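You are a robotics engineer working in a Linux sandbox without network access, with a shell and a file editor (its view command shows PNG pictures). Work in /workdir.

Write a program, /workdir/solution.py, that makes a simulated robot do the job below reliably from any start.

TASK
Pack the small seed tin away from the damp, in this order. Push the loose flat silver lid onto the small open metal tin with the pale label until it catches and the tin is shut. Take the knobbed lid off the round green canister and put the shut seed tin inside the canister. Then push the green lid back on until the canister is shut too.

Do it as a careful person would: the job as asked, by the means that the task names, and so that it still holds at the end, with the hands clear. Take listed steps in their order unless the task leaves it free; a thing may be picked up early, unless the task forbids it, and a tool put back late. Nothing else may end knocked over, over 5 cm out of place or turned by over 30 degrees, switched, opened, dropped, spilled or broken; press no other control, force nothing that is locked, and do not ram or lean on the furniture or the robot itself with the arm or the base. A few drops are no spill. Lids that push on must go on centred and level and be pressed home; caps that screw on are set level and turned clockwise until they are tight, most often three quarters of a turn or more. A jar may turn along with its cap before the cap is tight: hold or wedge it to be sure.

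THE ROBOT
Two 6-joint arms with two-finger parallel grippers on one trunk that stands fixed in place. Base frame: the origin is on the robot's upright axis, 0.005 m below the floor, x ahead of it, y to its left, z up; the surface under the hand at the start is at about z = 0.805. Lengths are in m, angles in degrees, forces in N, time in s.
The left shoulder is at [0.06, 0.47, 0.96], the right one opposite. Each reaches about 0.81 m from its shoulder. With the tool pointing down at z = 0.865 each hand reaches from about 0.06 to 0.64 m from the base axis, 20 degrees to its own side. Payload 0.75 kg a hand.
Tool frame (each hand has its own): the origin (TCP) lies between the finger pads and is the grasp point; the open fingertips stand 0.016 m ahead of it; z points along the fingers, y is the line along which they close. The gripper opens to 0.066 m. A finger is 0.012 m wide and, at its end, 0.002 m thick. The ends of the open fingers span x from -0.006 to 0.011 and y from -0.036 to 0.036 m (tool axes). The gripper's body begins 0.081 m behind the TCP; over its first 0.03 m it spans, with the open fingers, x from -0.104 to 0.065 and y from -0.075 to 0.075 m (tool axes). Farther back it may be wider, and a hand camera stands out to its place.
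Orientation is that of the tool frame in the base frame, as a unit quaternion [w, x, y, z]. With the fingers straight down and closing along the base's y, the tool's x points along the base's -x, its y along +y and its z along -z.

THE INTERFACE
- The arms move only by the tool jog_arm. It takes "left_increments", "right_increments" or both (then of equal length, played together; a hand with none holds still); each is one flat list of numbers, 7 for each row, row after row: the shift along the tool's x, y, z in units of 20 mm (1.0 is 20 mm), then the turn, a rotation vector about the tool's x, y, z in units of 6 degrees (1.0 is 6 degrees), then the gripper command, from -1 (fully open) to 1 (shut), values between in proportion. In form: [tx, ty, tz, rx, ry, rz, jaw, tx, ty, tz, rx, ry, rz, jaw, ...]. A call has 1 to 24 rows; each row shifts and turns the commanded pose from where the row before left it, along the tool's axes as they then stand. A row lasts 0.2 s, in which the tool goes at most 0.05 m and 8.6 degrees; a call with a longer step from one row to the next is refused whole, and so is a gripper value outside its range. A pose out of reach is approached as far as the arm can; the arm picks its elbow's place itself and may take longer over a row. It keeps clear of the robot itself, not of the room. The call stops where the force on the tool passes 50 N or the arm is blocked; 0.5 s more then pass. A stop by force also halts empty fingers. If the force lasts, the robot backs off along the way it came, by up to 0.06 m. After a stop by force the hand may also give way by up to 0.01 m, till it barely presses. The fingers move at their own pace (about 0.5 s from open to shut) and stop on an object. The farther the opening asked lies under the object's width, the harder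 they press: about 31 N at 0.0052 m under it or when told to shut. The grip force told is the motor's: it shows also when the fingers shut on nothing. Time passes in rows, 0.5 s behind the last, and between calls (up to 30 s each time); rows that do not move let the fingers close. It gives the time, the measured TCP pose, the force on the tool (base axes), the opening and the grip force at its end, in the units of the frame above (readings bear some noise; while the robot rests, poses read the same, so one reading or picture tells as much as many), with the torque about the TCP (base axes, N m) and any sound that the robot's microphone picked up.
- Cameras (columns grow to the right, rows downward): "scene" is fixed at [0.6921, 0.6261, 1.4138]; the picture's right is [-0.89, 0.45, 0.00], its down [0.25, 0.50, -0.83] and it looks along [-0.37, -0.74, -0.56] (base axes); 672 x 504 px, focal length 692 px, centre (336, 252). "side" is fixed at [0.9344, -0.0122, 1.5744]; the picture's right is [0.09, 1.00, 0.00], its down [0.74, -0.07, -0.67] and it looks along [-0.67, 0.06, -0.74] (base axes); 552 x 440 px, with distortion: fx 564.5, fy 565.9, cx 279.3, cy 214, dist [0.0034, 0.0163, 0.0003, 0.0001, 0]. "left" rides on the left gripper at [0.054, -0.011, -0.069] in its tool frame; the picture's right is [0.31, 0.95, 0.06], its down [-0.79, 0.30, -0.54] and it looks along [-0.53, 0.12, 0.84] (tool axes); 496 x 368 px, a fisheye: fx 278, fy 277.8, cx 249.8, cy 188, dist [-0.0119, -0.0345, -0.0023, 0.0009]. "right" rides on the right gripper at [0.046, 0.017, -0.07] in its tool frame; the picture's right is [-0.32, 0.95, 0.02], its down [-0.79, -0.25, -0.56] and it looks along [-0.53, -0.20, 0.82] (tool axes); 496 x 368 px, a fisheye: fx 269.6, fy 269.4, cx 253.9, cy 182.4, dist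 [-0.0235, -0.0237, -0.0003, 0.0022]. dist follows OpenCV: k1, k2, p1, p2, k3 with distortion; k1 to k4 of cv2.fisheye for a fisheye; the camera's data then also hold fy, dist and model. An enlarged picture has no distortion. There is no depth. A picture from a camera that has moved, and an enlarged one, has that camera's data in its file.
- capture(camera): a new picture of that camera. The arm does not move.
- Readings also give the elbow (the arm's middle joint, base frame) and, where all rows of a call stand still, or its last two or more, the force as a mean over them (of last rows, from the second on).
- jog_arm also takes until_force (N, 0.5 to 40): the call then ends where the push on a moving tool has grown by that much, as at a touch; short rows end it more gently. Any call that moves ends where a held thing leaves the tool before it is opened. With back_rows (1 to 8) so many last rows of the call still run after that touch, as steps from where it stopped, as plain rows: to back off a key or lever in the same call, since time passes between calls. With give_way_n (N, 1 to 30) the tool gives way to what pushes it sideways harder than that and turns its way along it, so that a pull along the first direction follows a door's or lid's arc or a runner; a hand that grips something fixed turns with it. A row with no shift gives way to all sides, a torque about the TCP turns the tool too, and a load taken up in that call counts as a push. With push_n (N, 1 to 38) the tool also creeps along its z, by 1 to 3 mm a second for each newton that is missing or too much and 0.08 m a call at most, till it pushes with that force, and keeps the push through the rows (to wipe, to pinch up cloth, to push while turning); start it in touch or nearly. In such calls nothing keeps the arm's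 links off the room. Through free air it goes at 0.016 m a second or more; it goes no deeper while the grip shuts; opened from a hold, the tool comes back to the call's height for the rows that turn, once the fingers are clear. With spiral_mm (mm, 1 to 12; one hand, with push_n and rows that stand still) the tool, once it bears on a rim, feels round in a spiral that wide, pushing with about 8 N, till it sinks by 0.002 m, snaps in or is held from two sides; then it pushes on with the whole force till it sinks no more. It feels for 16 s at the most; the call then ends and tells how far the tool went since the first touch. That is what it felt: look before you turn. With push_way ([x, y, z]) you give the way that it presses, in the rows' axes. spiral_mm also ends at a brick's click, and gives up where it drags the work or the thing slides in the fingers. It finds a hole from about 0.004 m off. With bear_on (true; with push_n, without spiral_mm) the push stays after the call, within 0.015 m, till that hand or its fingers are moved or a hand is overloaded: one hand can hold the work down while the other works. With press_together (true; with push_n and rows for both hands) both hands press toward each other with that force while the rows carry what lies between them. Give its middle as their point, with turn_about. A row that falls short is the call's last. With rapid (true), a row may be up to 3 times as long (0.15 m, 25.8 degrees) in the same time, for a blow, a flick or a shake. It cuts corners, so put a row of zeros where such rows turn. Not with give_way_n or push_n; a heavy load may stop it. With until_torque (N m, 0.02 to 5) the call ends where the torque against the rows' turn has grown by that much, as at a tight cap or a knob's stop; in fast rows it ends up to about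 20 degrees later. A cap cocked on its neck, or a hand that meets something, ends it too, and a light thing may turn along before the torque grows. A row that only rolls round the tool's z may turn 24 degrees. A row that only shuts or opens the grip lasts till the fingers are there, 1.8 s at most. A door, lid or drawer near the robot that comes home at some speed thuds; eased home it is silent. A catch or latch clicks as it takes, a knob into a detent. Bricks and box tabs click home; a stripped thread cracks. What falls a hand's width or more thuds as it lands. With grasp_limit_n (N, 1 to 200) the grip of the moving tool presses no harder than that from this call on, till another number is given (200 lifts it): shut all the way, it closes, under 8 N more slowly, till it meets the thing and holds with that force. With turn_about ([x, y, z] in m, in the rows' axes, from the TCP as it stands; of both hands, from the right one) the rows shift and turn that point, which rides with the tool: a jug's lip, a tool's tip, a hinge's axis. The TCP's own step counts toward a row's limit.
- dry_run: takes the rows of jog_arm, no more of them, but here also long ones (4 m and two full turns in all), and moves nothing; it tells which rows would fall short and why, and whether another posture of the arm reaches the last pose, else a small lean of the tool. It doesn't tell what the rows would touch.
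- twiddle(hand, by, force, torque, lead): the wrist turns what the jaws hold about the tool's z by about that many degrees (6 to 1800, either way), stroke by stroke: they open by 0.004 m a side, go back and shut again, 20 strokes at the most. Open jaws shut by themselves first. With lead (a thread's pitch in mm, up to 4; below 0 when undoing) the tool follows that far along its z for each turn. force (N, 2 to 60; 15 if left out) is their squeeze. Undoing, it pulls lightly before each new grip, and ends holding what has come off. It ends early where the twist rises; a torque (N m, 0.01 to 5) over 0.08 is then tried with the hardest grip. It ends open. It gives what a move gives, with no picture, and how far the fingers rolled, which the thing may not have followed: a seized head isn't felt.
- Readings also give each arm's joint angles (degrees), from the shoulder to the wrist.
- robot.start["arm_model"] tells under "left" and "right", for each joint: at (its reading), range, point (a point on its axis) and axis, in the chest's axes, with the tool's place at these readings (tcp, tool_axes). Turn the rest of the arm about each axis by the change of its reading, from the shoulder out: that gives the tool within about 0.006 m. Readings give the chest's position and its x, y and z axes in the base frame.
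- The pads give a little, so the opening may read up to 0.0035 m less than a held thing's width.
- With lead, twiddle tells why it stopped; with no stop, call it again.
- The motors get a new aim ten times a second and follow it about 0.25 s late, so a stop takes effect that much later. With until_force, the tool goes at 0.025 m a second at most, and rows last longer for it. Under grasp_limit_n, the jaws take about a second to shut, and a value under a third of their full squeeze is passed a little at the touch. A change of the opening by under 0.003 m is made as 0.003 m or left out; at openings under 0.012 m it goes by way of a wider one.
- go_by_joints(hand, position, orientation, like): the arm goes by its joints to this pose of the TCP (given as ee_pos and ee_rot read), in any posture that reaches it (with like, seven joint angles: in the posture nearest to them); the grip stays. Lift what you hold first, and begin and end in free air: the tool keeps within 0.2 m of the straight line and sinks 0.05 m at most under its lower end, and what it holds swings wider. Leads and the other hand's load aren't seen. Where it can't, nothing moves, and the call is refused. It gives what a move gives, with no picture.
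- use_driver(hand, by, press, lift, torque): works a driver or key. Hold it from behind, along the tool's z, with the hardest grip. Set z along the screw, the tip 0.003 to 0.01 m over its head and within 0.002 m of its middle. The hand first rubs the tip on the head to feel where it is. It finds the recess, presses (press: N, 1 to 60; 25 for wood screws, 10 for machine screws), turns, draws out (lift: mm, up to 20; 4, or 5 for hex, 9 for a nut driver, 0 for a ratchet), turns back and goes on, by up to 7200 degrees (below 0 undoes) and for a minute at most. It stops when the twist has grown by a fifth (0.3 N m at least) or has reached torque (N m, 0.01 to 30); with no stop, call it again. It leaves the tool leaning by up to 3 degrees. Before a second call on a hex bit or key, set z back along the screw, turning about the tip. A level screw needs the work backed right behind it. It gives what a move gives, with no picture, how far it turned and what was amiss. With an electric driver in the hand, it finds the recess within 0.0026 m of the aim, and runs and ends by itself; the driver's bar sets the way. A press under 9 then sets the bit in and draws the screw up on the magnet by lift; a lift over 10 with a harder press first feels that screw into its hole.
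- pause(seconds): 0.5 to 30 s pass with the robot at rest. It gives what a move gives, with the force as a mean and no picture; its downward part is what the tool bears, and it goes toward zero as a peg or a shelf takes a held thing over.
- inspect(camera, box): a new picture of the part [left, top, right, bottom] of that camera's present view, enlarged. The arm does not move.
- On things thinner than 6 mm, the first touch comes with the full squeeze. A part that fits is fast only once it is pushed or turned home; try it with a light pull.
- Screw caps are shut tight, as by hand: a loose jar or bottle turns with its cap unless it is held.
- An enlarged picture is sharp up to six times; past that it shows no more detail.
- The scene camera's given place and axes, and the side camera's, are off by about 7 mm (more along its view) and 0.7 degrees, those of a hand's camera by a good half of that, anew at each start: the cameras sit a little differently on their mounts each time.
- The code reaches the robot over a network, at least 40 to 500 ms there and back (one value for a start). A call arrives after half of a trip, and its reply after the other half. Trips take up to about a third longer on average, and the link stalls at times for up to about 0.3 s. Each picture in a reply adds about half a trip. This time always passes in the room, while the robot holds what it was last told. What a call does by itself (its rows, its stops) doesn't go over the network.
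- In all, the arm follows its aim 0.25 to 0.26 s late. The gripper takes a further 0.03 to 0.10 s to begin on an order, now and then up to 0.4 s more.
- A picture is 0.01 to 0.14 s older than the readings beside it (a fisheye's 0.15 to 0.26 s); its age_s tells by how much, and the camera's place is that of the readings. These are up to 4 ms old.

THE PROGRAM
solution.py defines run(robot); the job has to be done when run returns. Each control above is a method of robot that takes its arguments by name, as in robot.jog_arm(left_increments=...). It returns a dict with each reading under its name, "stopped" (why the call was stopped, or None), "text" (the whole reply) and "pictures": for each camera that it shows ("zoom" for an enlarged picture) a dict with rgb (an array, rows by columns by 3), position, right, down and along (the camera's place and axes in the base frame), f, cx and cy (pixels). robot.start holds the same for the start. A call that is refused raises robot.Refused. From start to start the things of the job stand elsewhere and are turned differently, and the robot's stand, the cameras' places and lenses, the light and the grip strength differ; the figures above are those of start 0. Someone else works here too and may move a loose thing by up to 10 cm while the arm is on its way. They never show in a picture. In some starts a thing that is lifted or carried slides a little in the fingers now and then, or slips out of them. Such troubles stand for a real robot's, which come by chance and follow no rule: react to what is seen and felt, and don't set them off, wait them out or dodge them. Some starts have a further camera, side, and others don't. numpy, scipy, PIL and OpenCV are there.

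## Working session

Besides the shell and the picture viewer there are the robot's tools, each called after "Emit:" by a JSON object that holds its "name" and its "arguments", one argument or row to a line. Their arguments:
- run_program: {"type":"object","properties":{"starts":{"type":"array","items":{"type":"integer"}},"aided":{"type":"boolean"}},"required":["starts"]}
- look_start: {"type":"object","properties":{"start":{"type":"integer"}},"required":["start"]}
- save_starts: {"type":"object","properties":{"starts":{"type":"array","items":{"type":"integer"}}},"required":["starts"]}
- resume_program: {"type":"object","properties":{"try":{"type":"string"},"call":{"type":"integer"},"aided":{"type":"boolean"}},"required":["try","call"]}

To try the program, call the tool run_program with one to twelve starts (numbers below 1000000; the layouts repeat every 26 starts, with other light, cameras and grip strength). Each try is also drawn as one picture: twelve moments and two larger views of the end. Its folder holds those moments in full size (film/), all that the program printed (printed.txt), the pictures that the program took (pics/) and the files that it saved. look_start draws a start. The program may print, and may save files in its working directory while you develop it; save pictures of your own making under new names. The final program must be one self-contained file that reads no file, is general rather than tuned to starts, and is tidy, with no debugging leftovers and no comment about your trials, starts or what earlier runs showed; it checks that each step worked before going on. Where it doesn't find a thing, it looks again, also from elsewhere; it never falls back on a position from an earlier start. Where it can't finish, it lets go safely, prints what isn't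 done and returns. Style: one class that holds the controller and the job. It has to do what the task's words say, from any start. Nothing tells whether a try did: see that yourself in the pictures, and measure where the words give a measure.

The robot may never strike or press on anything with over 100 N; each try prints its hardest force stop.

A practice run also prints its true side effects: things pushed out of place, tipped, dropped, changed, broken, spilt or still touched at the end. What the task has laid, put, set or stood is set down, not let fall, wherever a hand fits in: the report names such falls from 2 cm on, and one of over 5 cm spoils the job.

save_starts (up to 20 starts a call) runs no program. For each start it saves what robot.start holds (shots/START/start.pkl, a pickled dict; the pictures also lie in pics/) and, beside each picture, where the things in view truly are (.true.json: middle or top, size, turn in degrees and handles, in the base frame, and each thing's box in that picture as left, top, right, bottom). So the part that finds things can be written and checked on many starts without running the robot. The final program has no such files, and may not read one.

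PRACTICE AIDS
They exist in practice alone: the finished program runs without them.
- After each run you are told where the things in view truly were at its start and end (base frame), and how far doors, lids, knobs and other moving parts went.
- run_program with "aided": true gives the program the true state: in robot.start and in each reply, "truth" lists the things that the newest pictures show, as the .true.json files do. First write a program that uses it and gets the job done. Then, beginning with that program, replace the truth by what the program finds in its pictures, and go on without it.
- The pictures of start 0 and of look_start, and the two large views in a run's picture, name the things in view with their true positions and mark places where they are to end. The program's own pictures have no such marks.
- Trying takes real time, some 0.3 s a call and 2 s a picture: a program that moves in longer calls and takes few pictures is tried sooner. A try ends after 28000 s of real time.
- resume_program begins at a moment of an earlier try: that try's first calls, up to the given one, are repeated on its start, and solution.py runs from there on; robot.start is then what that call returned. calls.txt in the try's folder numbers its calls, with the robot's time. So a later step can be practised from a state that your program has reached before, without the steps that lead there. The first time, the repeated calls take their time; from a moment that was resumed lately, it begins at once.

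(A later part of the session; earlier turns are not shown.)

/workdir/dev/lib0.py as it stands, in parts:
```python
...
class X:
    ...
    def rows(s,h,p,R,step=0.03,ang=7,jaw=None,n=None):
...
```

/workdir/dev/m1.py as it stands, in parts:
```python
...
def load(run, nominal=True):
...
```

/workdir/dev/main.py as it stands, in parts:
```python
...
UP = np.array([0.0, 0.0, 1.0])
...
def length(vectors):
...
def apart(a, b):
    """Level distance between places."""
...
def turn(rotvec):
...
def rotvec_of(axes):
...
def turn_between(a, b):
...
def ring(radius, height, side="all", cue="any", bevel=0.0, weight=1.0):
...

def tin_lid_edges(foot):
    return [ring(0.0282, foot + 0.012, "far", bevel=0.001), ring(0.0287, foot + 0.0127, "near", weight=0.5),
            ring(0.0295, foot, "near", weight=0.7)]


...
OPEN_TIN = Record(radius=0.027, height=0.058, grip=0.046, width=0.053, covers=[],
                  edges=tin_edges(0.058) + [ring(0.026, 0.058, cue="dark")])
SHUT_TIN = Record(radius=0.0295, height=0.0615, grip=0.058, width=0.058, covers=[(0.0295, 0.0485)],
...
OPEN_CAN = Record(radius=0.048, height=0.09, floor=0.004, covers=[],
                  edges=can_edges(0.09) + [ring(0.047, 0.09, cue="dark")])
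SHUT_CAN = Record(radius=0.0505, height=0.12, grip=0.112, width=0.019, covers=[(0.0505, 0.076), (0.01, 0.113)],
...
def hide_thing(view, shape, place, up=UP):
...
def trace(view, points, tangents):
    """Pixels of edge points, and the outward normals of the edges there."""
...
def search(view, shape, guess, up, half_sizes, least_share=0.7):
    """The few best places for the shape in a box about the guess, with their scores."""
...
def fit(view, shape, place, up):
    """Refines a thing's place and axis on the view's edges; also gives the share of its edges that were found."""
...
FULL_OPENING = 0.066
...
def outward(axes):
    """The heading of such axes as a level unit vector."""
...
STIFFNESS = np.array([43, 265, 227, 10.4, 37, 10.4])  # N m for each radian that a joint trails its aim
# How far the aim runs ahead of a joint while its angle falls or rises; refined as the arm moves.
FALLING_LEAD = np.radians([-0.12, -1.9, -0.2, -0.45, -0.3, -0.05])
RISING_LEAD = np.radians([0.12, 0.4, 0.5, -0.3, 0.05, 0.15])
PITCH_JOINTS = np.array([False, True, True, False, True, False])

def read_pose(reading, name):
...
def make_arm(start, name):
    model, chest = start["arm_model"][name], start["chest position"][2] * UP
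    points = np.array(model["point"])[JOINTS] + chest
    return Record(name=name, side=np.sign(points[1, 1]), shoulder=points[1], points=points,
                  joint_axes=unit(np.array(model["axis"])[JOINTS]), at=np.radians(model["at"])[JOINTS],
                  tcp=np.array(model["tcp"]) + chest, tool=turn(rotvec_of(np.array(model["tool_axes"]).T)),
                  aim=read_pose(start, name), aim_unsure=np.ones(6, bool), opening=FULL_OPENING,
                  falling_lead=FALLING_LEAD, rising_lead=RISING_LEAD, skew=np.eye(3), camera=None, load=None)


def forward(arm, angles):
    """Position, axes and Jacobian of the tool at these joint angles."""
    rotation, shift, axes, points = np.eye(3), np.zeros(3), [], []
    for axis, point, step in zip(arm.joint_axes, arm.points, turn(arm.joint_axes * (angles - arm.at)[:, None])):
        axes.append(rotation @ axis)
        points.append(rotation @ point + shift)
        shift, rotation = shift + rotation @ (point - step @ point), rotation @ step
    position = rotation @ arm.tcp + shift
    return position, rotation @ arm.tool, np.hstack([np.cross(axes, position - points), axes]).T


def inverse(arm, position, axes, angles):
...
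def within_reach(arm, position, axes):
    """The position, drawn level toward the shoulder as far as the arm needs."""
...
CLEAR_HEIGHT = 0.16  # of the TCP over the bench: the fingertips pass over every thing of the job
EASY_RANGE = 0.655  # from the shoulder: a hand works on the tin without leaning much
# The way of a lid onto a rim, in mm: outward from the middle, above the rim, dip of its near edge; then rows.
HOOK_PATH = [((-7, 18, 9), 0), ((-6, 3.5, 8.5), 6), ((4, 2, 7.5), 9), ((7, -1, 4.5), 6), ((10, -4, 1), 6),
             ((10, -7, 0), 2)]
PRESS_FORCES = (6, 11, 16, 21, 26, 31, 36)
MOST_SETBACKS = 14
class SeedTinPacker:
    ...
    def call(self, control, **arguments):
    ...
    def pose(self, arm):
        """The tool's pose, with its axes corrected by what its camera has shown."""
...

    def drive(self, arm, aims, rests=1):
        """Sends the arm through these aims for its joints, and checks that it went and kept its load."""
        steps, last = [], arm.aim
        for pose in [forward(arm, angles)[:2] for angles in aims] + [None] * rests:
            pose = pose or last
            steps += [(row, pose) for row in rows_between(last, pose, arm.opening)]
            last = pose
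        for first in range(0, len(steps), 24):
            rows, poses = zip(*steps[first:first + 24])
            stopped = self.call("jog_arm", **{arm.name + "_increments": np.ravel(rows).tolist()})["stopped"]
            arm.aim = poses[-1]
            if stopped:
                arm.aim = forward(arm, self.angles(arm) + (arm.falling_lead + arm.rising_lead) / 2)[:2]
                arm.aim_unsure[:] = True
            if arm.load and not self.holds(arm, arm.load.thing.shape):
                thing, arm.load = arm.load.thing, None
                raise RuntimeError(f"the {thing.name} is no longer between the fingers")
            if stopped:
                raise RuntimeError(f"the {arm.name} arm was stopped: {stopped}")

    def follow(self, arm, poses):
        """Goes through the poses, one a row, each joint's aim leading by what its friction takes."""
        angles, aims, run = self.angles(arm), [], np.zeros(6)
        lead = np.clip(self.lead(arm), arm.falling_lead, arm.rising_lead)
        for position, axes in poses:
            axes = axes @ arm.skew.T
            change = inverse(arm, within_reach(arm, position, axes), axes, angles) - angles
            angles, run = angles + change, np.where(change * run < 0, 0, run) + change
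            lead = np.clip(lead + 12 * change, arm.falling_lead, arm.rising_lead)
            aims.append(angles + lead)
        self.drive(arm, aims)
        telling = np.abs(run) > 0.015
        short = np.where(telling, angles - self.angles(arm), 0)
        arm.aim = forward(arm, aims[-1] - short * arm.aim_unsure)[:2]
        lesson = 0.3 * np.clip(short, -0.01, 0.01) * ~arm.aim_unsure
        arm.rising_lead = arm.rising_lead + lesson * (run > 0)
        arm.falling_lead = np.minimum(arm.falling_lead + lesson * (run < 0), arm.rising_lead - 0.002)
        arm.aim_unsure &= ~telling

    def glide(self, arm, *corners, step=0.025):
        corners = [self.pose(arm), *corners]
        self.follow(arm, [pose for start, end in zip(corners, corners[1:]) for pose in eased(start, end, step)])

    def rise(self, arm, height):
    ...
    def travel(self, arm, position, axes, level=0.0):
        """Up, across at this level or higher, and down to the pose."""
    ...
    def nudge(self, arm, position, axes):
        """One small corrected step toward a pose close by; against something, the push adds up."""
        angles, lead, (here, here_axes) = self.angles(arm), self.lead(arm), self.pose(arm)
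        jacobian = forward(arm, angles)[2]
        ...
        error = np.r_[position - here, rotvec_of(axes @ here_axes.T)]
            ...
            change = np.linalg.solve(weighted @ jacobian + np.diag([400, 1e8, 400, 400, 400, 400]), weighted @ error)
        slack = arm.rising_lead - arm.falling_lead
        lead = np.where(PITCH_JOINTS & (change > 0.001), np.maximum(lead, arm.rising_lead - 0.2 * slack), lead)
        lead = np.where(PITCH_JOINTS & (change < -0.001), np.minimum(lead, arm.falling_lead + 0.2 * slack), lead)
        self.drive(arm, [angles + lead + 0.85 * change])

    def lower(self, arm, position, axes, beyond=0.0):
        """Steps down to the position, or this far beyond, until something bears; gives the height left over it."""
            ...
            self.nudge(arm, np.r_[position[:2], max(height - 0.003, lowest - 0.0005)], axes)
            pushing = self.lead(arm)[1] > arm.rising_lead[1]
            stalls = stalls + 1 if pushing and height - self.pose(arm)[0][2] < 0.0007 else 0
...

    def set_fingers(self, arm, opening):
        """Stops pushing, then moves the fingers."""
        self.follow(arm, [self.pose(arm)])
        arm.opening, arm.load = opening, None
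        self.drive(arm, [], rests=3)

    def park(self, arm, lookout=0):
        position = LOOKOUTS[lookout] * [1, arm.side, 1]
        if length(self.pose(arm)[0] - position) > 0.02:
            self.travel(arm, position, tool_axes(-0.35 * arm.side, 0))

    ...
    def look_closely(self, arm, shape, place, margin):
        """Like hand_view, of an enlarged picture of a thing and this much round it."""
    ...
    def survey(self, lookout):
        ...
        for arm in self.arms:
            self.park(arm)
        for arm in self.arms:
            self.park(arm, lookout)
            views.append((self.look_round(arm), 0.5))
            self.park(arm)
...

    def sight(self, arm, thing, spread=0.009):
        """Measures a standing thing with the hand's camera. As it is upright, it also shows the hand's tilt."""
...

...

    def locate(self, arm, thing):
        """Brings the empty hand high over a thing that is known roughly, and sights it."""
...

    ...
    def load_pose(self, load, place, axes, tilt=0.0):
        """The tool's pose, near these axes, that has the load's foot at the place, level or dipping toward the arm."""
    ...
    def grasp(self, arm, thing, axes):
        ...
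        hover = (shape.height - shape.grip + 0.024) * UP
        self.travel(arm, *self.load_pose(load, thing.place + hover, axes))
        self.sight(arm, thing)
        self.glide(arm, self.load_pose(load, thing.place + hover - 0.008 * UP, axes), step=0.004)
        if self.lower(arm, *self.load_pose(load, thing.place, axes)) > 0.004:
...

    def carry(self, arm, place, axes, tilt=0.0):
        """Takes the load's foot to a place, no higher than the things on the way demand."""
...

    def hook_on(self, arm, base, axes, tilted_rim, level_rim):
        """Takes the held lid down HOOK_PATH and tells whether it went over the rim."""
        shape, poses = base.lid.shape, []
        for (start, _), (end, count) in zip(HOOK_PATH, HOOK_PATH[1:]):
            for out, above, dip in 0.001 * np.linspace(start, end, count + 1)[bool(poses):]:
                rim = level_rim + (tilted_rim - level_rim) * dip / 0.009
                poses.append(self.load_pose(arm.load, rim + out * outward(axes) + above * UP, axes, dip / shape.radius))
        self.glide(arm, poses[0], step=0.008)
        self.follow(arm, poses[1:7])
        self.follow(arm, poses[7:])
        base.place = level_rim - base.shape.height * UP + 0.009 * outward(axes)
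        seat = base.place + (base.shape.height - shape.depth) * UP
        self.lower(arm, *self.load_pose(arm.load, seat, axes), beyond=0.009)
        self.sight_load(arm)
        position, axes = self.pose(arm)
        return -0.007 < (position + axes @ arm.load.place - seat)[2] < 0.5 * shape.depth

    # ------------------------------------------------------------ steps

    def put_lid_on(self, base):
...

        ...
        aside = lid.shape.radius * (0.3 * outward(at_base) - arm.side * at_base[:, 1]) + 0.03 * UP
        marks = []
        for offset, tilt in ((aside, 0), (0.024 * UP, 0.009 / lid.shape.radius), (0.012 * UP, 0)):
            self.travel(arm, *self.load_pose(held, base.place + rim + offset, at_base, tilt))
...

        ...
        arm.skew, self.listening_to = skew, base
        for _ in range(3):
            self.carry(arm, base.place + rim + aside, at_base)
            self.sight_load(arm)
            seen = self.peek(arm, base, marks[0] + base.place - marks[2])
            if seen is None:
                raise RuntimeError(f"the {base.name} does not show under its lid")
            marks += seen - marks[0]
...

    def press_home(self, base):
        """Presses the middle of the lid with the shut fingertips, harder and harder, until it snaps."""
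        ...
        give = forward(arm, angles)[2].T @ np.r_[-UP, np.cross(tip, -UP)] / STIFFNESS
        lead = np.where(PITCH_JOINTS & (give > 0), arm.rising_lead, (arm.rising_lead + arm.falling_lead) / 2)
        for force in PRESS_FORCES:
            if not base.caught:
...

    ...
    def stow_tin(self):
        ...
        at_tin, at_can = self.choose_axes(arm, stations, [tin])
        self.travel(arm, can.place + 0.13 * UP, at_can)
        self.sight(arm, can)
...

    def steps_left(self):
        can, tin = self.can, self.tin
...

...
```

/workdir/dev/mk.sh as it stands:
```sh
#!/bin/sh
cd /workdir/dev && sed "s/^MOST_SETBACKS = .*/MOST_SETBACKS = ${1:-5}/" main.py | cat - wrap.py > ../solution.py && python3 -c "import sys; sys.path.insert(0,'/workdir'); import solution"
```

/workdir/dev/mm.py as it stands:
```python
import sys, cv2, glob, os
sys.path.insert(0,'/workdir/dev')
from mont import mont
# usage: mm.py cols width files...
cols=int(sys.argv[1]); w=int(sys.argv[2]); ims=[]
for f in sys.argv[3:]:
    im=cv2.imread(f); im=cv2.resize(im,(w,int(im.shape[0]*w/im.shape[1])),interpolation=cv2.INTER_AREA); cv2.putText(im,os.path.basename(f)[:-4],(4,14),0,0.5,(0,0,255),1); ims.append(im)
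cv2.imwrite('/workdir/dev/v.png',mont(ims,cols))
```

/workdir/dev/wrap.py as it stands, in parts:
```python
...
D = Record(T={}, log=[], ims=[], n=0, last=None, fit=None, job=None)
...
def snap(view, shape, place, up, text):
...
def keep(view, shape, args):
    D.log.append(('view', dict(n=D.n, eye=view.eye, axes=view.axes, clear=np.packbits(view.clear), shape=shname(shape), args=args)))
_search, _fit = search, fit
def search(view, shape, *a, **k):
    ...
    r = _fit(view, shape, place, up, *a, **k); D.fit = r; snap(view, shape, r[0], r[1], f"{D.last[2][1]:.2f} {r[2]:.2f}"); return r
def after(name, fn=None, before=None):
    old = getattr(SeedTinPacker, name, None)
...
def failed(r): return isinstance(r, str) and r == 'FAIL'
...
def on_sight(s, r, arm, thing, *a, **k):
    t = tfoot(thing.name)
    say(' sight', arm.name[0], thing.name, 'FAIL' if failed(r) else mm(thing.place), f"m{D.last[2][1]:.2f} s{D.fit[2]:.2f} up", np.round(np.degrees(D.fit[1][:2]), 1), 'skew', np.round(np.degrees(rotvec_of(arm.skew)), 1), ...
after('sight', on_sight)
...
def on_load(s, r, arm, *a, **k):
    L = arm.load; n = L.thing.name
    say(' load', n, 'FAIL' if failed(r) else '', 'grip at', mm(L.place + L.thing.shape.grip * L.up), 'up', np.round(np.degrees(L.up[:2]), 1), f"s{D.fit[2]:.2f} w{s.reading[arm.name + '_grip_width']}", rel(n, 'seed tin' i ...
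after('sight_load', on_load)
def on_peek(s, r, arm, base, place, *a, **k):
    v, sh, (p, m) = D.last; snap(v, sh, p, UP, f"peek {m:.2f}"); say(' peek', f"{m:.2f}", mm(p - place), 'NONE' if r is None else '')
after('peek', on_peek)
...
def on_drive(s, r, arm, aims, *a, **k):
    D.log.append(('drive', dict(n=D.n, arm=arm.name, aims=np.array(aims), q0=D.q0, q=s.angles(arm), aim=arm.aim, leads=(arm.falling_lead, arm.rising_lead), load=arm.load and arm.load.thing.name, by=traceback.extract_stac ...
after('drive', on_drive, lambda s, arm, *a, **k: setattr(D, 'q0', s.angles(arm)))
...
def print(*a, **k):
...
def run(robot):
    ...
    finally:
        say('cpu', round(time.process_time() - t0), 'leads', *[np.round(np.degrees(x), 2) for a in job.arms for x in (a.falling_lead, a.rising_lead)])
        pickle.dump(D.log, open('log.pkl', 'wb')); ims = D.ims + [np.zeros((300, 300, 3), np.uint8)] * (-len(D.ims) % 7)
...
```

```bash
cd /workdir && python3 - <<'E'
import pickle
for run,a,b in (('016_start3',191,196),('017_start9',136,141),('017_start6',150,154)):
    L=pickle.load(open(f'runs/{run}/log.pkl','rb'))
    for k,r in L:
        if k=='jog_arm' and a<=r['n']<=b:
            t=r['truth']; t=t['things'] if isinstance(t,dict) else t
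            print(r['n'],r['time_s'],r['left_ee_pos'],r['left_grip_width'],r['left_contact_force'],[(x['name'],x['centre'],x['tilt']) for x in t if x['name'] in('lid','storage tin')])
E
ls runs/017_start9 runs/017_start9/film; ls runs/017_start9/pics | tail -5
```

```text
191 351.3 [0.4271, 0.1174, 0.914] 0.0192 [7.2, -6.8, 11.9] [('storage tin', [0.426, 0.127, 0.841], 0), ('lid', [0.426, 0.126, 0.895], 2)]
192 352.4 [0.4268, 0.117, 0.9138] 0.0192 [9.3, -8.6, 14.2] [('storage tin', [0.426, 0.126, 0.842], 1), ('lid', [0.426, 0.126, 0.895], 2)]
194 354.1 [0.4269, 0.1171, 0.9138] 0.0192 [2.0, -2.6, 8.6] [('storage tin', [0.426, 0.126, 0.842], 1), ('lid', [0.426, 0.126, 0.895], 2)]
195 355.6 [0.429, 0.1191, 0.914] 0.0655 [7.3, -4.9, 10.0] [('storage tin', [0.413, 0.111, 0.841], 0), ('lid', [0.413, 0.111, 0.894], 1)]
196 357.9 [0.4282, 0.1179, 0.9386] 0.0661 [-1.3, 1.2, -9.4] [('storage tin', [0.412, 0.11, 0.841], 0), ('lid', [0.413, 0.111, 0.893], 0)]
136 238.9 [0.5637, 0.0198, 0.9267] 0.02 [15.5, -11.7, 10.5] [('storage tin', [0.569, 0.025, 0.851], 0), ('lid', [0.569, 0.025, 0.904], 0)]
137 239.8 [0.5635, 0.0198, 0.9268] 0.02 [-5.9, 7.2, 2.9] [('storage tin', [0.569, 0.025, 0.851], 0), ('lid', [0.569, 0.025, 0.904], 0)]
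139 241.2 [0.5633, 0.0199, 0.9268] 0.02 [-13.8, 13.5, 0.4] [('storage tin', [0.569, 0.025, 0.851], 0), ('lid', [0.569, 0.025, 0.904], 0)]
140 242.7 [0.5643, 0.0202, 0.927] 0.0658 [9.3, -7.9, 6.8] [('storage tin', [0.555, 0.009, 0.851], 0), ('lid', [0.555, 0.009, 0.904], 0)]
141 244.9 [0.565, 0.0203, 0.9516] 0.066 [-1.5, 1.0, -8.1] [('storage tin', [0.555, 0.009, 0.851], 0), ('lid', [0.555, 0.009, 0.904], 0)]
150 279.0 [0.5444, 0.216, 0.9137] 0.0193 [2.8, -0.8, 11.4] [('storage tin', [0.542, 0.218, 0.84], 0), ('lid', [0.542, 0.218, 0.893], 0)]
152 280.4 [0.5444, 0.216, 0.9137] 0.0193 [-6.6, 3.9, 6.1] [('storage tin', [0.542, 0.218, 0.84], 0), ('lid', [0.542, 0.218, 0.893], 0)]
153 282.8 [0.5446, 0.216, 0.9132] 0.066 [15.8, -7.4, 4.4] [('storage tin', [0.542, 0.218, 0.84], 0), ('lid', [0.542, 0.218, 0.893], 0)]
154 285.0 [0.5437, 0.2157, 0.9372] 0.066 [-3.1, 2.7, -9.3] [('storage tin', [0.542, 0.218, 0.84], 0), ('lid', [0.542, 0.218, 0.893], 0)]
runs/017_start9:
calls.txt
film
film.png
fits0.jpg
log.pkl
pics
printed.txt
solution.py
trace.txt

runs/017_start9/film:
00_0s.png
01_24s.png
02_36s.png
03_56s.png
04_78s.png
05_102s.png
06_116s.png
07_141s.png
08_166s.png
09_200s.png
10_224s.png
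11_253s.png
154_zoom.png
155_zoom.json
155_zoom.png
165_zoom.json
165_zoom.png
```

```bash
cd /workdir && cat > dev/rel.py <<'E'
import pickle,glob,sys,numpy as np
for run in sorted(sum([glob.glob('/workdir/runs/'+a+'*') for a in sys.argv[1:]],[])):
    L=pickle.load(open(f'{run}/log.pkl','rb')); prev=None; out=[]
    for k,r in L:
        if k!='jog_arm': continue
        t=r['truth']; t={x['name']:np.array(x['centre']) for x in (t['things'] if isinstance(t,dict) else t)}
        for a in('left','right'):
            if prev and r[a+'_grip_width']>prev[0][a+'_grip_width']+.003 and prev[0][a+'_finger_force']>10 and prev[0][a+'_grip_width']>.01:
                n=min(t,key=lambda n:np.linalg.norm(t[n]-r[a+'_ee_pos']))
                out.append(f"{n[:7]} {np.round((t[n]-prev[1][n])*1000).astype(int).tolist()} f{prev[0][a+'_contact_force'][2]:.0f} {r['time_s']-prev[0]['time_s']:.1f}s".replace(', ',','))
        prev=(r,t)
    print(run[-11:],' | '.join(out))
E
python3 dev/rel.py 016 017; python3 dev/mm.py 3 500 runs/017_start9/pics/165_zoom.png $(ls runs/016_start3/pics/*zoom.png | tail -1) $(ls runs/017_start6/pics/*zoom.png | tail -1)
```

```text
016_start17 tin lid [0,0,0] f0 2.5s | lid [-2,-5,-1] f11 2.4s | lid [6,7,-1] f-0 2.5s
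/016_start3 tin lid [0,1,0] f10 1.5s | lid [-3,-9,0] f14 1.9s | lid [-13,-15,-1] f9 1.5s
/017_start0 marigol [0,0,0] f8 2.7s | tin lid [0,-1,0] f8 2.2s | tin lid [0,0,0] f11 2.6s
/017_start1 tin lid [0,0,0] f1 1.5s | lid [-1,-1,0] f7 2.1s | lid [-8,-13,-1] f3 2.1s
017_start19 marigol [0,0,0] f10 1.9s | tin lid [0,0,0] f3 2.3s | lid [-8,-14,0] f17 1.7s | lid [1,1,0] f-1 1.7s
/017_start2 marigol [0,0,0] f8 2.1s | tin lid [-2,0,0] f8 2.3s | lid [-10,-17,0] f6 1.6s | lid [-3,3,-1] f5 1.7s
017_start25 marigol [0,0,0] f8 1.4s | tin lid [0,-1,0] f10 1.4s | lid [0,0,0] f7 2.4s
/017_start5 marigol [0,0,0] f2 1.4s | tin lid [0,0,0] f4 1.4s | lid [0,7,0] f20 1.4s | lid [-14,-12,0] f2 1.4s
/017_start6 tin lid [-1,0,0] f4 2.0s | lid [-9,-8,0] f12 2.4s | lid [0,0,0] f6 2.4s
/017_start9 tin lid [0,0,0] f5 1.4s | lid [-8,-17,0] f11 1.5s | lid [-14,-16,0] f0 1.5s
```

View /workdir/dev/v.png

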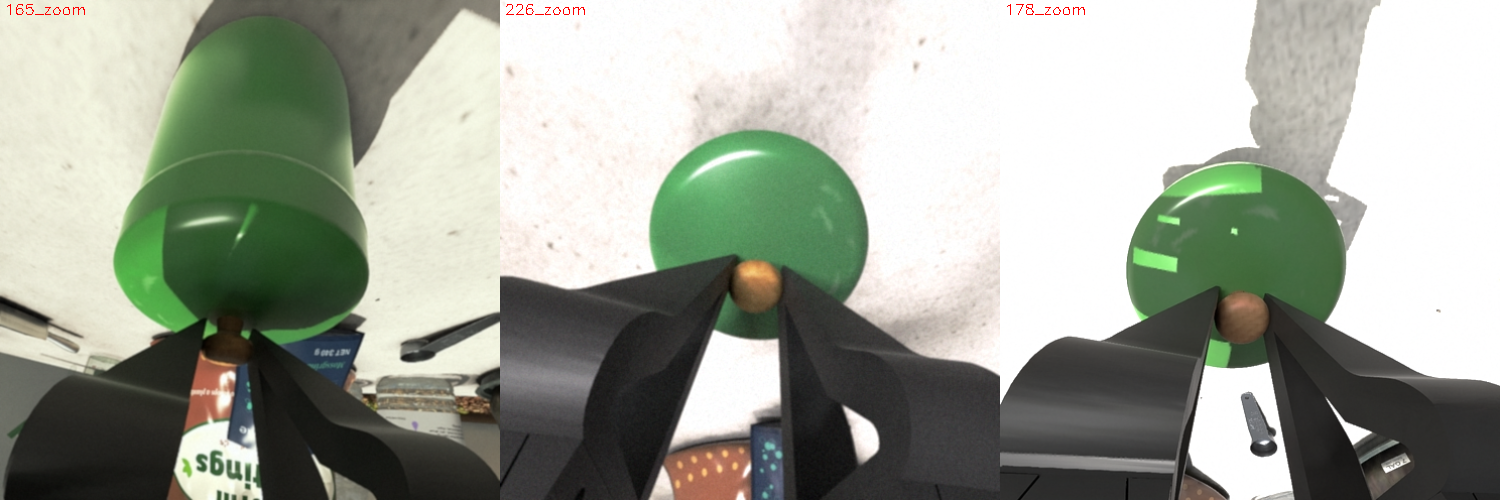

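```bash
cd /workdir && cat > dev/stow.py <<'E'
import pickle,glob,sys,re,numpy as np
for run in sorted(sum([glob.glob('/workdir/runs/'+a+'*') for a in sys.argv[1:]],[])):
    tr=open(run+'/trace.txt').read(); m=re.search(r'STOW_TIN.*load seed tin.*?\[(\d+) \d+s\]  lower',tr,re.S)
    if not m: continue
    n=int(m.group(1)); L=pickle.load(open(f'{run}/log.pkl','rb')); out=[]; T={}
    for k,r in L:
        if not isinstance(r,dict) or not r.get('truth'): continue
        t=r['truth']; T.update({x['name']:x for x in (t['things'] if isinstance(t,dict) else t)})
        if k=='jog_arm' and n<=r['n']<=n+4:
            if not out: z0=r['left_ee_pos'][2]; c0=T['storage tin']['centre'][2]
            a,b=T['marigold seed tin'],T['storage tin']; d=(np.array(a['centre'])-b['centre'])*1000
            out.append(f"z{1000*(r['left_ee_pos'][2]-z0):.0f} w{1000*r['left_grip_width']:.1f} g{r['left_finger_force']:.0f} off{np.hypot(*d[:2]):.0f} gap{d[2]+11.5:.0f} t{a['tilt']} c{1000*(b['centre'][2]-c0):.0f}")
    print(run[-11:],re.findall(r'lean (\d+)',m.group(0))[-1],' | '.join(out))
E
python3 dev/stow.py 016 017
```

```text
016_start17 3 z0 w57.5 g32 off1 gap6 t2 c0 | z0 w57.5 g33 off1 gap6 t2 c0 | z0 w58.0 g0 off1 gap6 t2 c0 | z55 w62.6 g0 off3 gap-1 t0 c0 | z56 w62.6 g0 off3 gap-1 t0 c0
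/016_start3 12 z0 w58.1 g26 off5 gap7 t1 c0 | z0 w58.1 g26 off5 gap7 t1 c0 | z0 w58.1 g0 off5 gap7 t1 c0 | z56 w63.0 g0 off4 gap-1 t0 c0 | z57 w63.0 g0 off4 gap-1 t0 c0
/017_start1 27 z0 w57.6 g33 off10 gap16 t1 c0 | z0 w57.6 g32 off11 gap16 t1 c0 | z0 w58.5 g0 off11 gap16 t2 c0 | z59 w62.7 g0 off12 gap-1 t0 c0 | z59 w62.7 g0 off12 gap-1 t0 c0
017_start19 15 z0 w57.4 g33 off6 gap12 t1 c0 | z-0 w57.4 g33 off6 gap12 t1 c0 | z0 w57.6 g0 off6 gap12 t1 c0 | z56 w62.4 g0 off8 gap-1 t0 c0 | z57 w62.4 g0 off8 gap-1 t0 c0
/017_start2 9 z0 w58.5 g28 off5 gap9 t0 c0 | z0 w58.5 g28 off5 gap9 t0 c0 | z0 w58.5 g0 off5 gap9 t0 c0 | z57 w62.8 g0 off6 gap-1 t0 c0 | z57 w62.8 g0 off6 gap-1 t0 c0
017_start25 24 z0 w58.5 g25 off10 gap10 t1 c0 | z-0 w58.5 g25 off10 gap10 t1 c0 | z-0 w58.5 g0 off10 gap10 t1 c0 | z46 w58.7 g0 off10 gap9 t1 c47 | z47 w58.7 g0 off10 gap10 t1 c47
/017_start5 21 z0 w57.5 g30 off8 gap14 t1 c0 | z0 w57.5 g30 off8 gap14 t1 c0 | z0 w57.8 g0 off9 gap14 t1 c0 | z56 w62.5 g0 off12 gap-1 t0 c0 | z56 w62.5 g0 off12 gap-1 t0 c0
/017_start6 21 z0 w57.7 g20 off9 gap14 t1 c0 | z0 w57.7 g21 off9 gap14 t1 c0 | z0 w58.0 g0 off9 gap14 t1 c0 | z54 w62.8 g0 off12 gap-1 t0 c0 | z55 w62.8 g0 off12 gap-1 t0 c0
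/017_start9 36 z0 w58.4 g30 off10 gap19 t1 c0 | z0 w58.4 g30 off10 gap19 t1 c0 | z0 w58.9 g0 off10 gap19 t1 c0 | z49 w62.3 g0 off13 gap-1 t0 c0 | z48 w62.3 g0 off13 gap-1 t0 c0
```

```bash
cd /workdir && cat > dev/ed.py <<'E'
P='/workdir/dev/main.py'
class Ed:
    def __init__(s,p=P): s.p=p; s.t=open(p).read()
    def rep(s,a,b):
        assert s.t.count(a)==1,(s.t.count(a),a); s.t=s.t.replace(a,b)
    def span(s,a,b,new):
        assert s.t.count(a)==1,(s.t.count(a),a); i=s.t.index(a); j=s.t.index(b,i+1); s.t=s.t[:i]+new+s.t[j:]
    def save(s): open(s.p,'w').write(s.t)
E
cd dev && python3 - <<'E'
from ed import *
e=Ed()
e.rep('''def tin_lid_edges(foot):''','''def rim_edges(radius, height):
    return [ring(radius - 0.0008, height, "near", "dark"), ring(radius - 0.0002, height, "far", "dark")]


def tin_lid_edges(foot):''')
e.rep('[ring(0.026, 0.058, cue="dark")]','rim_edges(0.027, 0.058)')
e.rep('[ring(0.047, 0.09, cue="dark")]','rim_edges(0.048, 0.09)')
e.span('# How far the aim runs ahead','PITCH_JOINTS =','')
e.span('                  aim=read_pose(start, name), aim_unsure','def forward(','''                  aim=read_pose(start, name), opening=FULL_OPENING, shoulder_trim=np.zeros(2), skew=np.eye(3),
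                  camera=None, load=None)


def friction_leads(arm, angles):
    """How far each joint's aim has to run ahead of it for its angle to fall, and to rise."""
    reach, lean = np.sin(angles[1]), np.sin(angles[PITCH_JOINTS].sum())
    leads = np.radians([[-0.14, -1.55 - 1.68 * reach, -0.6, -0.3, -0.17 - 0.68 * lean, -0.1],
                        [0.14, 0.32 - 0.46 * reach, 0.11, 0.0, 0.1 - 0.4 * lean, 0.2]])
    leads[:, 1] += arm.shoulder_trim
    return leads


''')
e.span('''            arm.aim = poses[-1]
''','            if arm.load and not self.holds','''            arm.aim = read_pose(self.reading, arm.name) if stopped else poses[-1]
''')
e.rep('''    def drive(self, arm''','''    def anchor(self, arm):
        """Sends the arm to where it is, so that the aim which its rows shift is known exactly."""
        aim, reading = read_pose(self.reading, arm.name), self.reading
        self.call("go_by_joints", hand=arm.name, position=reading[arm.name + "_ee_pos"],
                  orientation=reading[arm.name + "_ee_rot"], like=reading[arm.name + "_joint angles"])
        arm.aim = aim

    def drive(self, arm''')
e.span('    def follow(self','    def glide(','''    def follow(self, arm, poses):
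        """Goes through the poses, one a row, each joint's aim leading by what its friction takes."""
        angles, lead, aims, shoulder_run = self.angles(arm), self.lead(arm), [], 0
        for position, axes in poses:
            axes = axes @ arm.skew.T
            change = inverse(arm, within_reach(arm, position, axes), axes, angles) - angles
            lead = np.clip(np.clip(lead, *friction_leads(arm, angles)) + 12 * change, *friction_leads(arm, angles))
            angles, shoulder_run = angles + change, shoulder_run * (shoulder_run * change[1] > 0) + change[1]
            aims.append(angles + lead)
        self.drive(arm, aims)
        if abs(shoulder_run) > 0.04:
            short = (self.pose(arm)[0][2] - position[2]) / apart(position, arm.shoulder)
            arm.shoulder_trim[int(shoulder_run > 0)] += 0.25 * np.clip(short, -0.005, 0.005)

''')
e.span('        slack = arm.rising_lead','        self.drive(arm, [angles + lead + 0.85','''        falling, rising = friction_leads(arm, angles)
        lead = np.where(PITCH_JOINTS & (change > 0.001), np.maximum(lead, 0.8 * rising + 0.2 * falling), lead)
        lead = np.where(PITCH_JOINTS & (change < -0.001), np.minimum(lead, 0.8 * falling + 0.2 * rising), lead)
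''')
e.rep('pushing = self.lead(arm)[1] > arm.rising_lead[1]','pushing = self.lead(arm)[1] > friction_leads(arm, self.angles(arm))[1, 1]')
e.span('    def set_fingers(','    def park(','''    def set_fingers(self, arm, opening):
        """Stops pushing, then moves the fingers; they ease off a load first, so as not to drag it along."""
        self.follow(arm, [self.pose(arm)])
        if arm.load:
            arm.opening, arm.load = min(opening, arm.load.thing.shape.width + 0.006), None
            self.drive(arm, [], rests=2)
        arm.opening = opening
        self.drive(arm, [], rests=3)

''')
e.rep('''            self.park(arm)
        for arm in self.arms:
            self.park(arm, lookout)''','''            self.park(arm)
            self.anchor(arm)
        for arm in self.arms:
            self.park(arm, lookout)''')
e.span('    def sight(self','    def locate(','''    def sight(self, arm, thing, spread=0.012):
        """Measures a standing thing with the hand's camera. As it is upright, its wall shows the hand's tilt."""
        shape = thing.shape
        view, position, axes = self.look_closely(arm, shape, thing.place, spread + 0.004)
        found = measure(view, shape, [(thing.place, UP)], [spread, spread, min(spread, 0.024)])
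        tilt = rotvec_of(turn_between(found.up, UP)) @ axes
        if found.match < 0.23 or found.support < 0.42 or length(rotvec_of(arm.skew) + tilt) > MOST_SKEW:
            thing.misses.append(thing.place)
            raise RuntimeError(f"the {thing.name} does not show where it was")
        trust = np.clip((apart(view.eye, found.place) - shape.radius) * shape.height / 0.002, 0.2, 1)
        top = (found.place + shape.height * found.up - position) @ axes
        arm.skew = arm.skew @ turn(trust * tilt)
        thing.place = position + axes @ turn(trust * tilt) @ top - shape.height * UP
        return thing.place

    def sight_load(self, arm):
        """Measures how the held thing now sits in the fingers, and gives that fit."""
        load, shape, (position, axes) = arm.load, arm.load.thing.shape, self.pose(arm)
        view, position, axes = self.look_closely(arm, shape, position + axes @ load.place, 0.012)
        middle = position + axes @ (load.place + shape.grip * load.up)
        ups = [axes @ turn([0, tilt, 0]) @ load.up for tilt in (0, -0.12, 0.12, -0.24, 0.24)]
        found = measure(view, shape, [(middle - shape.grip * up, up) for up in ups], [0.009] * 3)
        if found.match < 0.15 or found.support < 0.35:
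            raise RuntimeError(f"the {load.thing.name} does not show in the fingers as it was taken")
        load.place, load.up = (found.place - position) @ axes, found.up @ axes
        return found

    def peek(self, arm, base, place):
        """Where the open base stands near this place, by the part of it that shows beside the load."""
        view, position, axes = self.look_closely(arm, base.open_shape, place, 0.02)
        hide_thing(view, arm.load.thing.shape, position + axes @ arm.load.place, axes @ arm.load.up)
        place, match = search(view, base.open_shape, place, UP, [0.018, 0.018, 0], least_share=0.25)[0]
        if match < 0.22:
            raise RuntimeError(f"the {base.name} does not show under the {arm.load.thing.name}")
        return place

''')
e.rep('''        self.travel(arm, *self.load_pose(load, thing.place + hover, axes))
        self.sight(arm, thing)
''','''        for _ in range(3):
            expected = thing.place
            self.travel(arm, *self.load_pose(load, expected + hover, axes))
            if length(self.sight(arm, thing) - expected) < 0.008:
                break
''')
e.span('    def hook_on(','    # ------------------------------------------------------------ steps','''    def hook_on(self, arm, base, axes, tilted_rim, level_rim):
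        """Takes the held lid along HOOK_PATH and tells whether it then sits level over the rim."""
        shape, legs = base.lid.shape, []
        for (start, _), (end, count) in zip(HOOK_PATH, HOOK_PATH[1:]):
            legs.append([])
            for out, above, dip in 0.001 * np.linspace(start, end, count + 1):
                place = level_rim + (tilted_rim - level_rim) * dip / HOOK_DIP + out * outward(axes) + above * UP
                legs[-1].append(self.load_pose(arm.load, place, axes, dip / shape.radius))
        self.glide(arm, legs[0][0], step=0.008)
        self.follow(arm, legs[0][1:])
        miss = np.clip(legs[0][-1][0] - self.pose(arm)[0], -0.004, 0.004)
        self.follow(arm, [(position + 0.8 * miss, axes) for leg in legs[1:] for position, axes in leg[1:]])
        base.place = level_rim - base.shape.height * UP + HOOK_PUSH * outward(axes)
        seat = base.place + (base.shape.height - shape.depth) * UP
        self.lower(arm, *self.load_pose(arm.load, seat, axes), beyond=0.009)
        lid = self.sight_load(arm)
        return base.caught or (-0.007 < (lid.place - seat)[2] < 0.5 * shape.depth and apart(lid.up, UP) < 0.11)

''')
e.span('# The way of a lid onto a rim','PRESS_FORCES','''MOST_SKEW = np.radians(9)  # between the hand and its reading
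# The way of a lid onto a rim, in mm: outward from the middle, above the rim, dip of its near edge; then rows.
HOOK_PATH = [((-24, 15, 9), 0), ((-8, 5, 9), 10), ((4, 3, 8), 9), ((7, -0.5, 4.5), 6), ((10, -4, 1), 6),
             ((10, -7, 0), 2)]
HOOK_DIP, HOOK_PUSH = 0.009, 0.009
''')
e.span('''        marks = []
        for offset, tilt''','    def press_home(','''        marks, skews = [], []
        for offset, tilt in ((aside, 0), (0.02 * UP, HOOK_DIP / lid.shape.radius), (0.01 * UP, 0)):
            self.travel(arm, *self.load_pose(held, base.place + rim + offset, at_base, tilt))
            marks.append(self.sight(arm, base))
            skews.append(arm.skew)
        marks = np.array(marks)

        self.rise(arm, max(base.place[2] + CLEAR_HEIGHT - self.pose(arm)[0][2], 0))
        self.grasp(arm, lid, at_lid)
        self.rise(arm, 0.02)
        self.listening_to = base
        for _ in range(3):
            arm.skew = skews[0]
            self.carry(arm, base.place + rim + aside, at_base)
            self.sight_load(arm)
            marks += self.peek(arm, base, marks[0] + base.place - marks[2]) - marks[0]
            arm.skew = skews[2]
            if self.hook_on(arm, base, at_base, marks[1] + rim, marks[2] + rim):
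                self.set_fingers(arm, FULL_OPENING)
                base.shape, lid.loose = base.shut_shape, False
                self.rise(arm, 0.028)
                return
            self.rise(arm, 0.03)
        raise RuntimeError(f"the {lid.name} did not go over the rim")

''')
e.rep('''        lead = np.where(PITCH_JOINTS & (give > 0), arm.rising_lead, (arm.rising_lead + arm.falling_lead) / 2)
''','''        falling, rising = friction_leads(arm, angles)
        lead = np.where(PITCH_JOINTS & (give > 0), rising, (rising + falling) / 2)
''')
e.span('''        self.travel(arm, can.place + 0.13 * UP, at_can)''','    def steps_left(','''        aside = -0.04 * arm.side * at_can[:, 1]
        self.travel(arm, stations[1][0] + aside, at_can)
        self.sight(arm, can)
        skew = arm.skew
        self.locate(arm, tin)
        self.grasp(arm, tin, at_tin)
        self.rise(arm, 0.02)
        arm.skew = skew
        self.carry(arm, can.place + over + aside, at_can)
        self.sight_load(arm)
        can.place = self.peek(arm, can, can.place)
        # Leaning fingers get deepest with the tin a little beyond the middle.
        floor = can.place + OPEN_CAN.floor * UP + min(-0.025 * at_can[2, 0], 0.012) * outward(at_can)
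        self.glide(arm, self.load_pose(arm.load, floor + over - 0.004 * UP, at_can),
                   self.load_pose(arm.load, floor + 0.03 * UP, at_can), step=0.01)
        if self.lower(arm, *self.load_pose(arm.load, floor, at_can), beyond=0.003) > 0.035:
            raise RuntimeError("the seed tin did not go down into the canister")
        for _ in range(4):  # the fingers bear on the rim, and have to come off it before they can open
            self.rise(arm, 0.005)
            self.set_fingers(arm, 0.062)
            if self.reading[arm.name + "_grip_width"] > 0.0603:
                break
            self.set_fingers(arm, 0.0)
        tin.loose = False
        self.rise(arm, 0.06)
        self.set_fingers(arm, FULL_OPENING)

''')
e.save()
e=Ed('/workdir/dev/wrap.py')
e.span('_search, _fit = search, fit','def after(','''_search, _measure = search, measure
def search(view, shape, *a, **k):
    r = _search(view, shape, *a, **k)
    if not D.last or D.last[0] is not view or D.last[1] is not shape: keep(view, shape, (a, k))
    D.last = (view, shape, r[0]); return r
def measure(view, shape, *a, **k):
    r = _measure(view, shape, *a, **k); D.fit = r; snap(view, shape, r.place, r.up, f"{r.match:.2f} {r.support:.2f}"); return r
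''')
e.rep('''f"m{D.last[2][1]:.2f} s{D.fit[2]:.2f} up", np.round(np.degrees(D.fit[1][:2]), 1)''','''f"m{D.fit.match:.2f} s{D.fit.support:.2f} up", np.round(np.degrees(D.fit.up[:2]), 1)''')
e.rep('s{D.fit[2]:.2f} w','m{D.fit.match:.2f} s{D.fit.support:.2f} tilt {np.degrees(apart(D.fit.up, UP)):.1f} w')
e.rep("'NONE' if r is None else ''","'FAIL' if failed(r) else ''")
e.rep("leads=(arm.falling_lead, arm.rising_lead), ","")
e.rep("for a in job.arms for x in (a.falling_lead, a.rising_lead)","for a in job.arms for x in (a.shoulder_trim,)")
e.save()
E
./mk.sh 4
```

```text
(no output)
```

Emit:
{"name": "run_program", "arguments": {
  "starts": [0,25],
  "aided": true
}}

```text
start 0: the program ran to its end; ended at 497 s after 219 calls; force stops 0; side effects: none; picture: runs/018_start0/film.png
truly, at the start (base frame, m): marigold seed tin middle [0.548, -0.152, 0.834], turned 11.0 degrees; storage tin middle [0.526, 0.196, 0.85], turned 8.0 degrees; lid middle [0.526, 0.196, 0.903], turned 8.0 degrees; tin lid middle [0.451, -0.155, 0.811], turned -57.0 degrees
truly, at the end (base frame, m): marigold seed tin middle [0.535, 0.195, 0.838], turned 46.0 degrees; storage tin middle [0.534, 0.196, 0.85], turned 9.0 degrees; lid middle [0.534, 0.196, 0.903], turned 12.0 degrees; tin lid middle [0.535, 0.195, 0.864], turned -24.0 degrees; grow bag rim middle [0.436, 0.628, 0.998]
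[13] Setback: the seed tin does not show where it was.
[219] The shut seed tin is in the shut canister.

start 25: the program ran to its end; ended at 380 s after 220 calls; force stops 0; side effects: none; picture: runs/018_start25/film.png
truly, at the start (base frame, m): marigold seed tin middle [0.434, -0.107, 0.834], turned -96.0 degrees; storage tin middle [0.464, 0.069, 0.85], turned 7.0 degrees; lid middle [0.464, 0.069, 0.903], turned 7.0 degrees; tin lid middle [0.462, -0.242, 0.811], turned -88.0 degrees
truly, at the end (base frame, m): marigold seed tin middle [0.474, 0.056, 0.838], turned -79.0 degrees; storage tin middle [0.469, 0.063, 0.85], turned 7.0 degrees; lid middle [0.469, 0.063, 0.903], turned 7.0 degrees; tin lid middle [0.474, 0.056, 0.864], turned -51.0 degrees; grow bag rim middle [0.54, 0.554, 0.998]
[220] The shut seed tin is in the shut canister.
```

```bash
cd /workdir && grep -v "lower\|spot\|survey" runs/018_start0/trace.txt | cut -c1-150 | sed 's/\[[0-9.]*,[-0-9.]*,[78][0-9.]*\] //' | tail -n +12; python3 dev/stow.py 018; python3 dev/rel.py 018; python3 - <<'E'
import pickle
L=pickle.load(open('/workdir/runs/018_start0/log.pkl','rb'))
for k,r in L[:9]:
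    if k in('go_by_joints','jog_arm'): print(k,r['time_s'],r['left_ee_pos'],r['left_ee_rot'],r['right_ee_pos'],r['text'][:100].replace('\n',' '))
E
```

```text
[24 75s]  axes r lean 21 swing [0, 0]
[24 75s] GRASP right seed tin
[25 80s]    follow r 10 [0.1,-1.4,-4.6]
[26 80s]  sight r seed tin m0.60 s0.61 up [-0.   0.4] skew [-0.3 -1.1  0.6] err [0.6,-1.8,-0.7]
[27 83s]    follow r 3 [-0.7,-1.4,-5.2]
[36 97s] SET_DOWN right
[37 102s]    follow r 17 [-0.2,-0.9,-4.0]
[38 102s]  load seed tin  grip at [2.2,-0.6,9.7] up [-19.7  -0.7] m0.60 s0.56 tilt 0.9 w0.0517 rel [-115.0,-199.0,13.0] tilts 1 0
[52 129s]  sight r silver lid m0.52 s0.62 up [-0.7 -0.4] skew [-0.3 -0.8  0.6] err [0.9,-1.5,-0.6]
[53 135s]    follow r 14 [0.8,-3.3,-6.5]
[54 135s]  sight r seed tin m0.49 s0.62 up [0.8 0. ] skew [ 0.3 -1.3  0.5] err [2.1,-1.8,0.8]
[54 135s]  axes r lean 9 swing [0, 0]
[56 140s]  sight r seed tin m0.52 s0.57 up [-0.6 -0.3] skew [-0.  -0.7  0.5] err [0.8,-2.7,1.6]
[57 144s]    follow r 11 [1.2,-1.3,-4.9]
[58 144s]  sight r seed tin m0.62 s0.64 up [0.4 0.3] skew [ 0.  -1.2  0.5] err [1.2,-1.5,0.3]
[59 149s]    follow r 11 [-0.7,-1.5,-6.2]
[60 149s]  sight r seed tin m0.62 s0.64 up [-0.3 -0.3] skew [-0.  -0.9  0.5] err [0.8,-2.3,1.7]
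[61 154s]    follow r 17 [0.5,-0.8,-5.7]
[61 154s] GRASP right silver lid
[63 160s]  sight r silver lid m0.52 s0.78 up [-1.3 -0.3] skew [-0.2 -0.6  0.5] err [0.5,-1.5,-0.2]
[74 182s]    follow r 21 [-0.3,-1.2,-4.0]
[75 182s]  load silver lid  grip at up [-8.3  0.2] m0.49 s0.81 tilt 0.4 w0.0584 rel [-19.0,23.0,86.0] tilts 1 0
[76 182s]  peek 0.59 [0.0,0.0,0.0] 
[77 189s]    follow r 11 [-0.4,-1.1,-1.7]
[78 192s]    follow r 10 [-2.2,-1.3,-4.1]
[79 198s]    follow r 23 [2.0,-0.5,3.4]
[86 207s]  load silver lid  grip at [2.3,-0.2,2.9] up [-8.6 -0.8] m0.64 s0.79 tilt 1.0 w0.0578 rel [0.0,0.0,49.0] tilts 1 0
[86 207s]  HOOK True
[90 217s] PRESS_HOME seed tin
[90 217s]  axes r lean 12 swing [0]
[92 220s]  sight r seed tin m0.61 s0.78 up [ 0.1 -0.7] skew [ 0.4 -0.5  0.4] err [1.3,-2.4,1.8]
[102 236s]   !! snap None
[106 244s] OPEN_CANISTER
[110 262s]    follow l 27 [-0.4,2.7,-3.3]
[111 262s]  sight l canister m0.51 s0.81 up [3.9 0.2] skew [-2.2 -3.3 -0. ] err [2.4,6.4,-1.5]
[111 262s]  axes l lean 3 swing [0, 0]
[111 262s] GRASP left canister
[112 267s]    follow l 8 [-0.3,0.8,-4.5]
[113 267s]  sight l canister m0.73 s0.93 up [-0.1  0.7] skew [-2.3 -3.1 -0. ] err [0.9,4.7,-1.6]
[125 287s]   !! pop None
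[126 290s]    follow l 8 [-0.8,0.7,-4.1]
[126 290s] SET_DOWN left
[128 295s]  load green lid  grip at up [-2.1  0.4] m0.69 s0.89 tilt 0.5 w0.0192 rel [-100.0,149.0,17.0] tilts 0 0
[140 317s] STOW_TIN
[142 322s]  sight l canister m0.53 s0.76 up [-0.5 -1.1] skew [-1.1 -3.   0. ] err [0.0,6.2,-0.0]
[142 322s]  axes l lean 15 swing [0, 0]
[144 328s]  sight l canister m0.53 s0.65 up [0.9 2. ] skew [-3.3 -2.8  0.5] err [-0.5,8.9,-2.4]
[145 334s]    follow l 16 [-1.0,-0.7,-4.6]
[146 334s]  sight l seed tin m0.35 s0.76 up [-1.4  0.2] skew [-2.3 -1.8  0.3] err [2.9,9.7,-5.1]
[146 334s] GRASP left seed tin
[148 339s]  sight l seed tin m0.60 s0.72 up [ 0.1 -0.2] skew [-2.3 -2.   0.2] err [3.0,8.8,-2.8]
[160 361s]  load seed tin  grip at up [-15.1   0.3] m0.48 s0.76 tilt 0.6 w0.0586 rel [-22.0,-32.0,108.0] tilts 1 0
[161 361s]  peek 0.47 [0.0,0.0,0.0] 
[176 395s] PUT_LID_ON canister
[178 399s]  sight l green lid m0.66 s0.83 up [-0.7 -0.9] skew [-2.8 -2.6  0.5] err [1.4,3.1,-1.2]
[180 406s]  sight l canister m0.27 s0.71 up [-1.9  0.3] skew [-2.1 -0.8  0.5] err [0.1,6.7,-2.3]
[180 406s]  axes l lean 0 swing [0, 0]
[182 412s]  sight l canister m0.51 s0.72 up [ 1.4 -1.1] skew [-1.8 -2.4  0.5] err [-1.0,6.9,0.3]
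[183 416s]    follow l 9 [-1.5,1.2,-8.0]
[184 416s]  sight l canister m0.53 s0.74 up [0.1 0.4] skew [-2.3 -2.3  0.6] err [0.8,5.9,-1.8]
[186 420s]  sight l canister m0.74 s0.73 up [-0.1 -0.3] skew [-2.2 -2.3  0.6] err [0.6,5.3,0.0]
[187 423s] GRASP left green lid
[189 428s]  sight l green lid m0.68 s0.91 up [ 0.2 -0.2] skew [-2.2 -2.4  0.6] err [0.3,2.8,-0.9]
[204 458s]    follow l 24 [-5.9,5.3,-2.5]
[205 458s]  load green lid  grip at up [-0.3 -0.2] m0.58 s0.83 tilt 0.6 w0.0191 rel [-18.0,-46.0,118.0] tilts 1 0
[206 458s]  peek 0.68 [0.0,0.0,0.0] 
[207 465s]    follow l 14 [-0.1,0.5,-3.5]
[208 468s]    follow l 10 [-1.0,0.3,-2.4]
[209 474s]    follow l 23 [-1.0,1.4,-1.7]
[210 476s]   !! snap None
[213 478s]  load green lid  grip at up [-0.7 -0.1] m0.68 s0.99 tilt 0.5 w0.019 rel [0.0,0.0,75.0] tilts 0 0
[213 478s]  HOOK True
[217 488s] FREE_HANDS
[219 497s] >>> The shut seed tin is in the shut canister.
[219 497s] cpu 59 leads [-0.12 -0.43] [-0.04 -0.14]
/018_start0 15 z0 w58.5 g31 off4 gap14 t1 c0 | z1 w58.6 g31 off3 gap16 t1 c0 | z1 w58.6 g31 off3 gap16 t1 c0 | z3 w61.5 g0 off1 gap-1 t0 c0 | z3 w61.5 g0 off1 gap-1 t0 c0
018_start25 24 z0 w58.3 g25 off11 gap12 t1 c0 | z0 w58.3 g25 off10 gap12 t0 c0 | z0 w58.3 g25 off10 gap12 t0 c0 | z0 w58.9 g0 off9 gap12 t0 c0 | z0 w58.9 g0 off10 gap12 t0 c0
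/018_start0 marigol [0,0,0] f10 2.4s | tin lid [0,-1,0] f1 2.0s | lid [0,0,0] f11 1.4s | lid [0,0,0] f3 1.4s
018_start25 marigol [0,0,0] f8 1.2s | tin lid [0,-1,0] f8 1.2s | lid [-1,-1,0] f4 2.0s | tin lid [0,0,-14] f0 1.7s | lid [1,0,0] f13 2.1s
jog_arm 3.6 [0.2598, 0.2501, 1.0834] [0.004, 0.173, 0.985, -0.006] [0.2708, -0.1052, 1.1163] time_s: 3.6 left_ee_pos: [0.2598, 0.2501, 1.0834] left_ee_rot: [0.004, 0.173, 0.985, -0.006] left_co
jog_arm 8.0 [0.2598, 0.2502, 1.0834] [0.004, 0.173, 0.985, -0.006] [0.2597, -0.2507, 1.0833] time_s: 8.0 left_ee_pos: [0.2598, 0.2502, 1.0834] left_ee_rot: [0.004, 0.173, 0.985, -0.006] left_co
go_by_joints 9.3 [0.2596, 0.2504, 1.0827] [0.004, 0.173, 0.985, -0.006] [0.2597, -0.2507, 1.0833] time_s: 9.3 left_ee_pos: [0.2596, 0.2504, 1.0827] left_ee_rot: [0.004, 0.173, 0.985, -0.006] left_co
go_by_joints 10.5 [0.2596, 0.2504, 1.0827] [0.004, 0.173, 0.985, -0.006] [0.2597, -0.2507, 1.0831] time_s: 10.5 left_ee_pos: [0.2596, 0.2504, 1.0827] left_ee_rot: [0.004, 0.173, 0.985, -0.006] left_c
```

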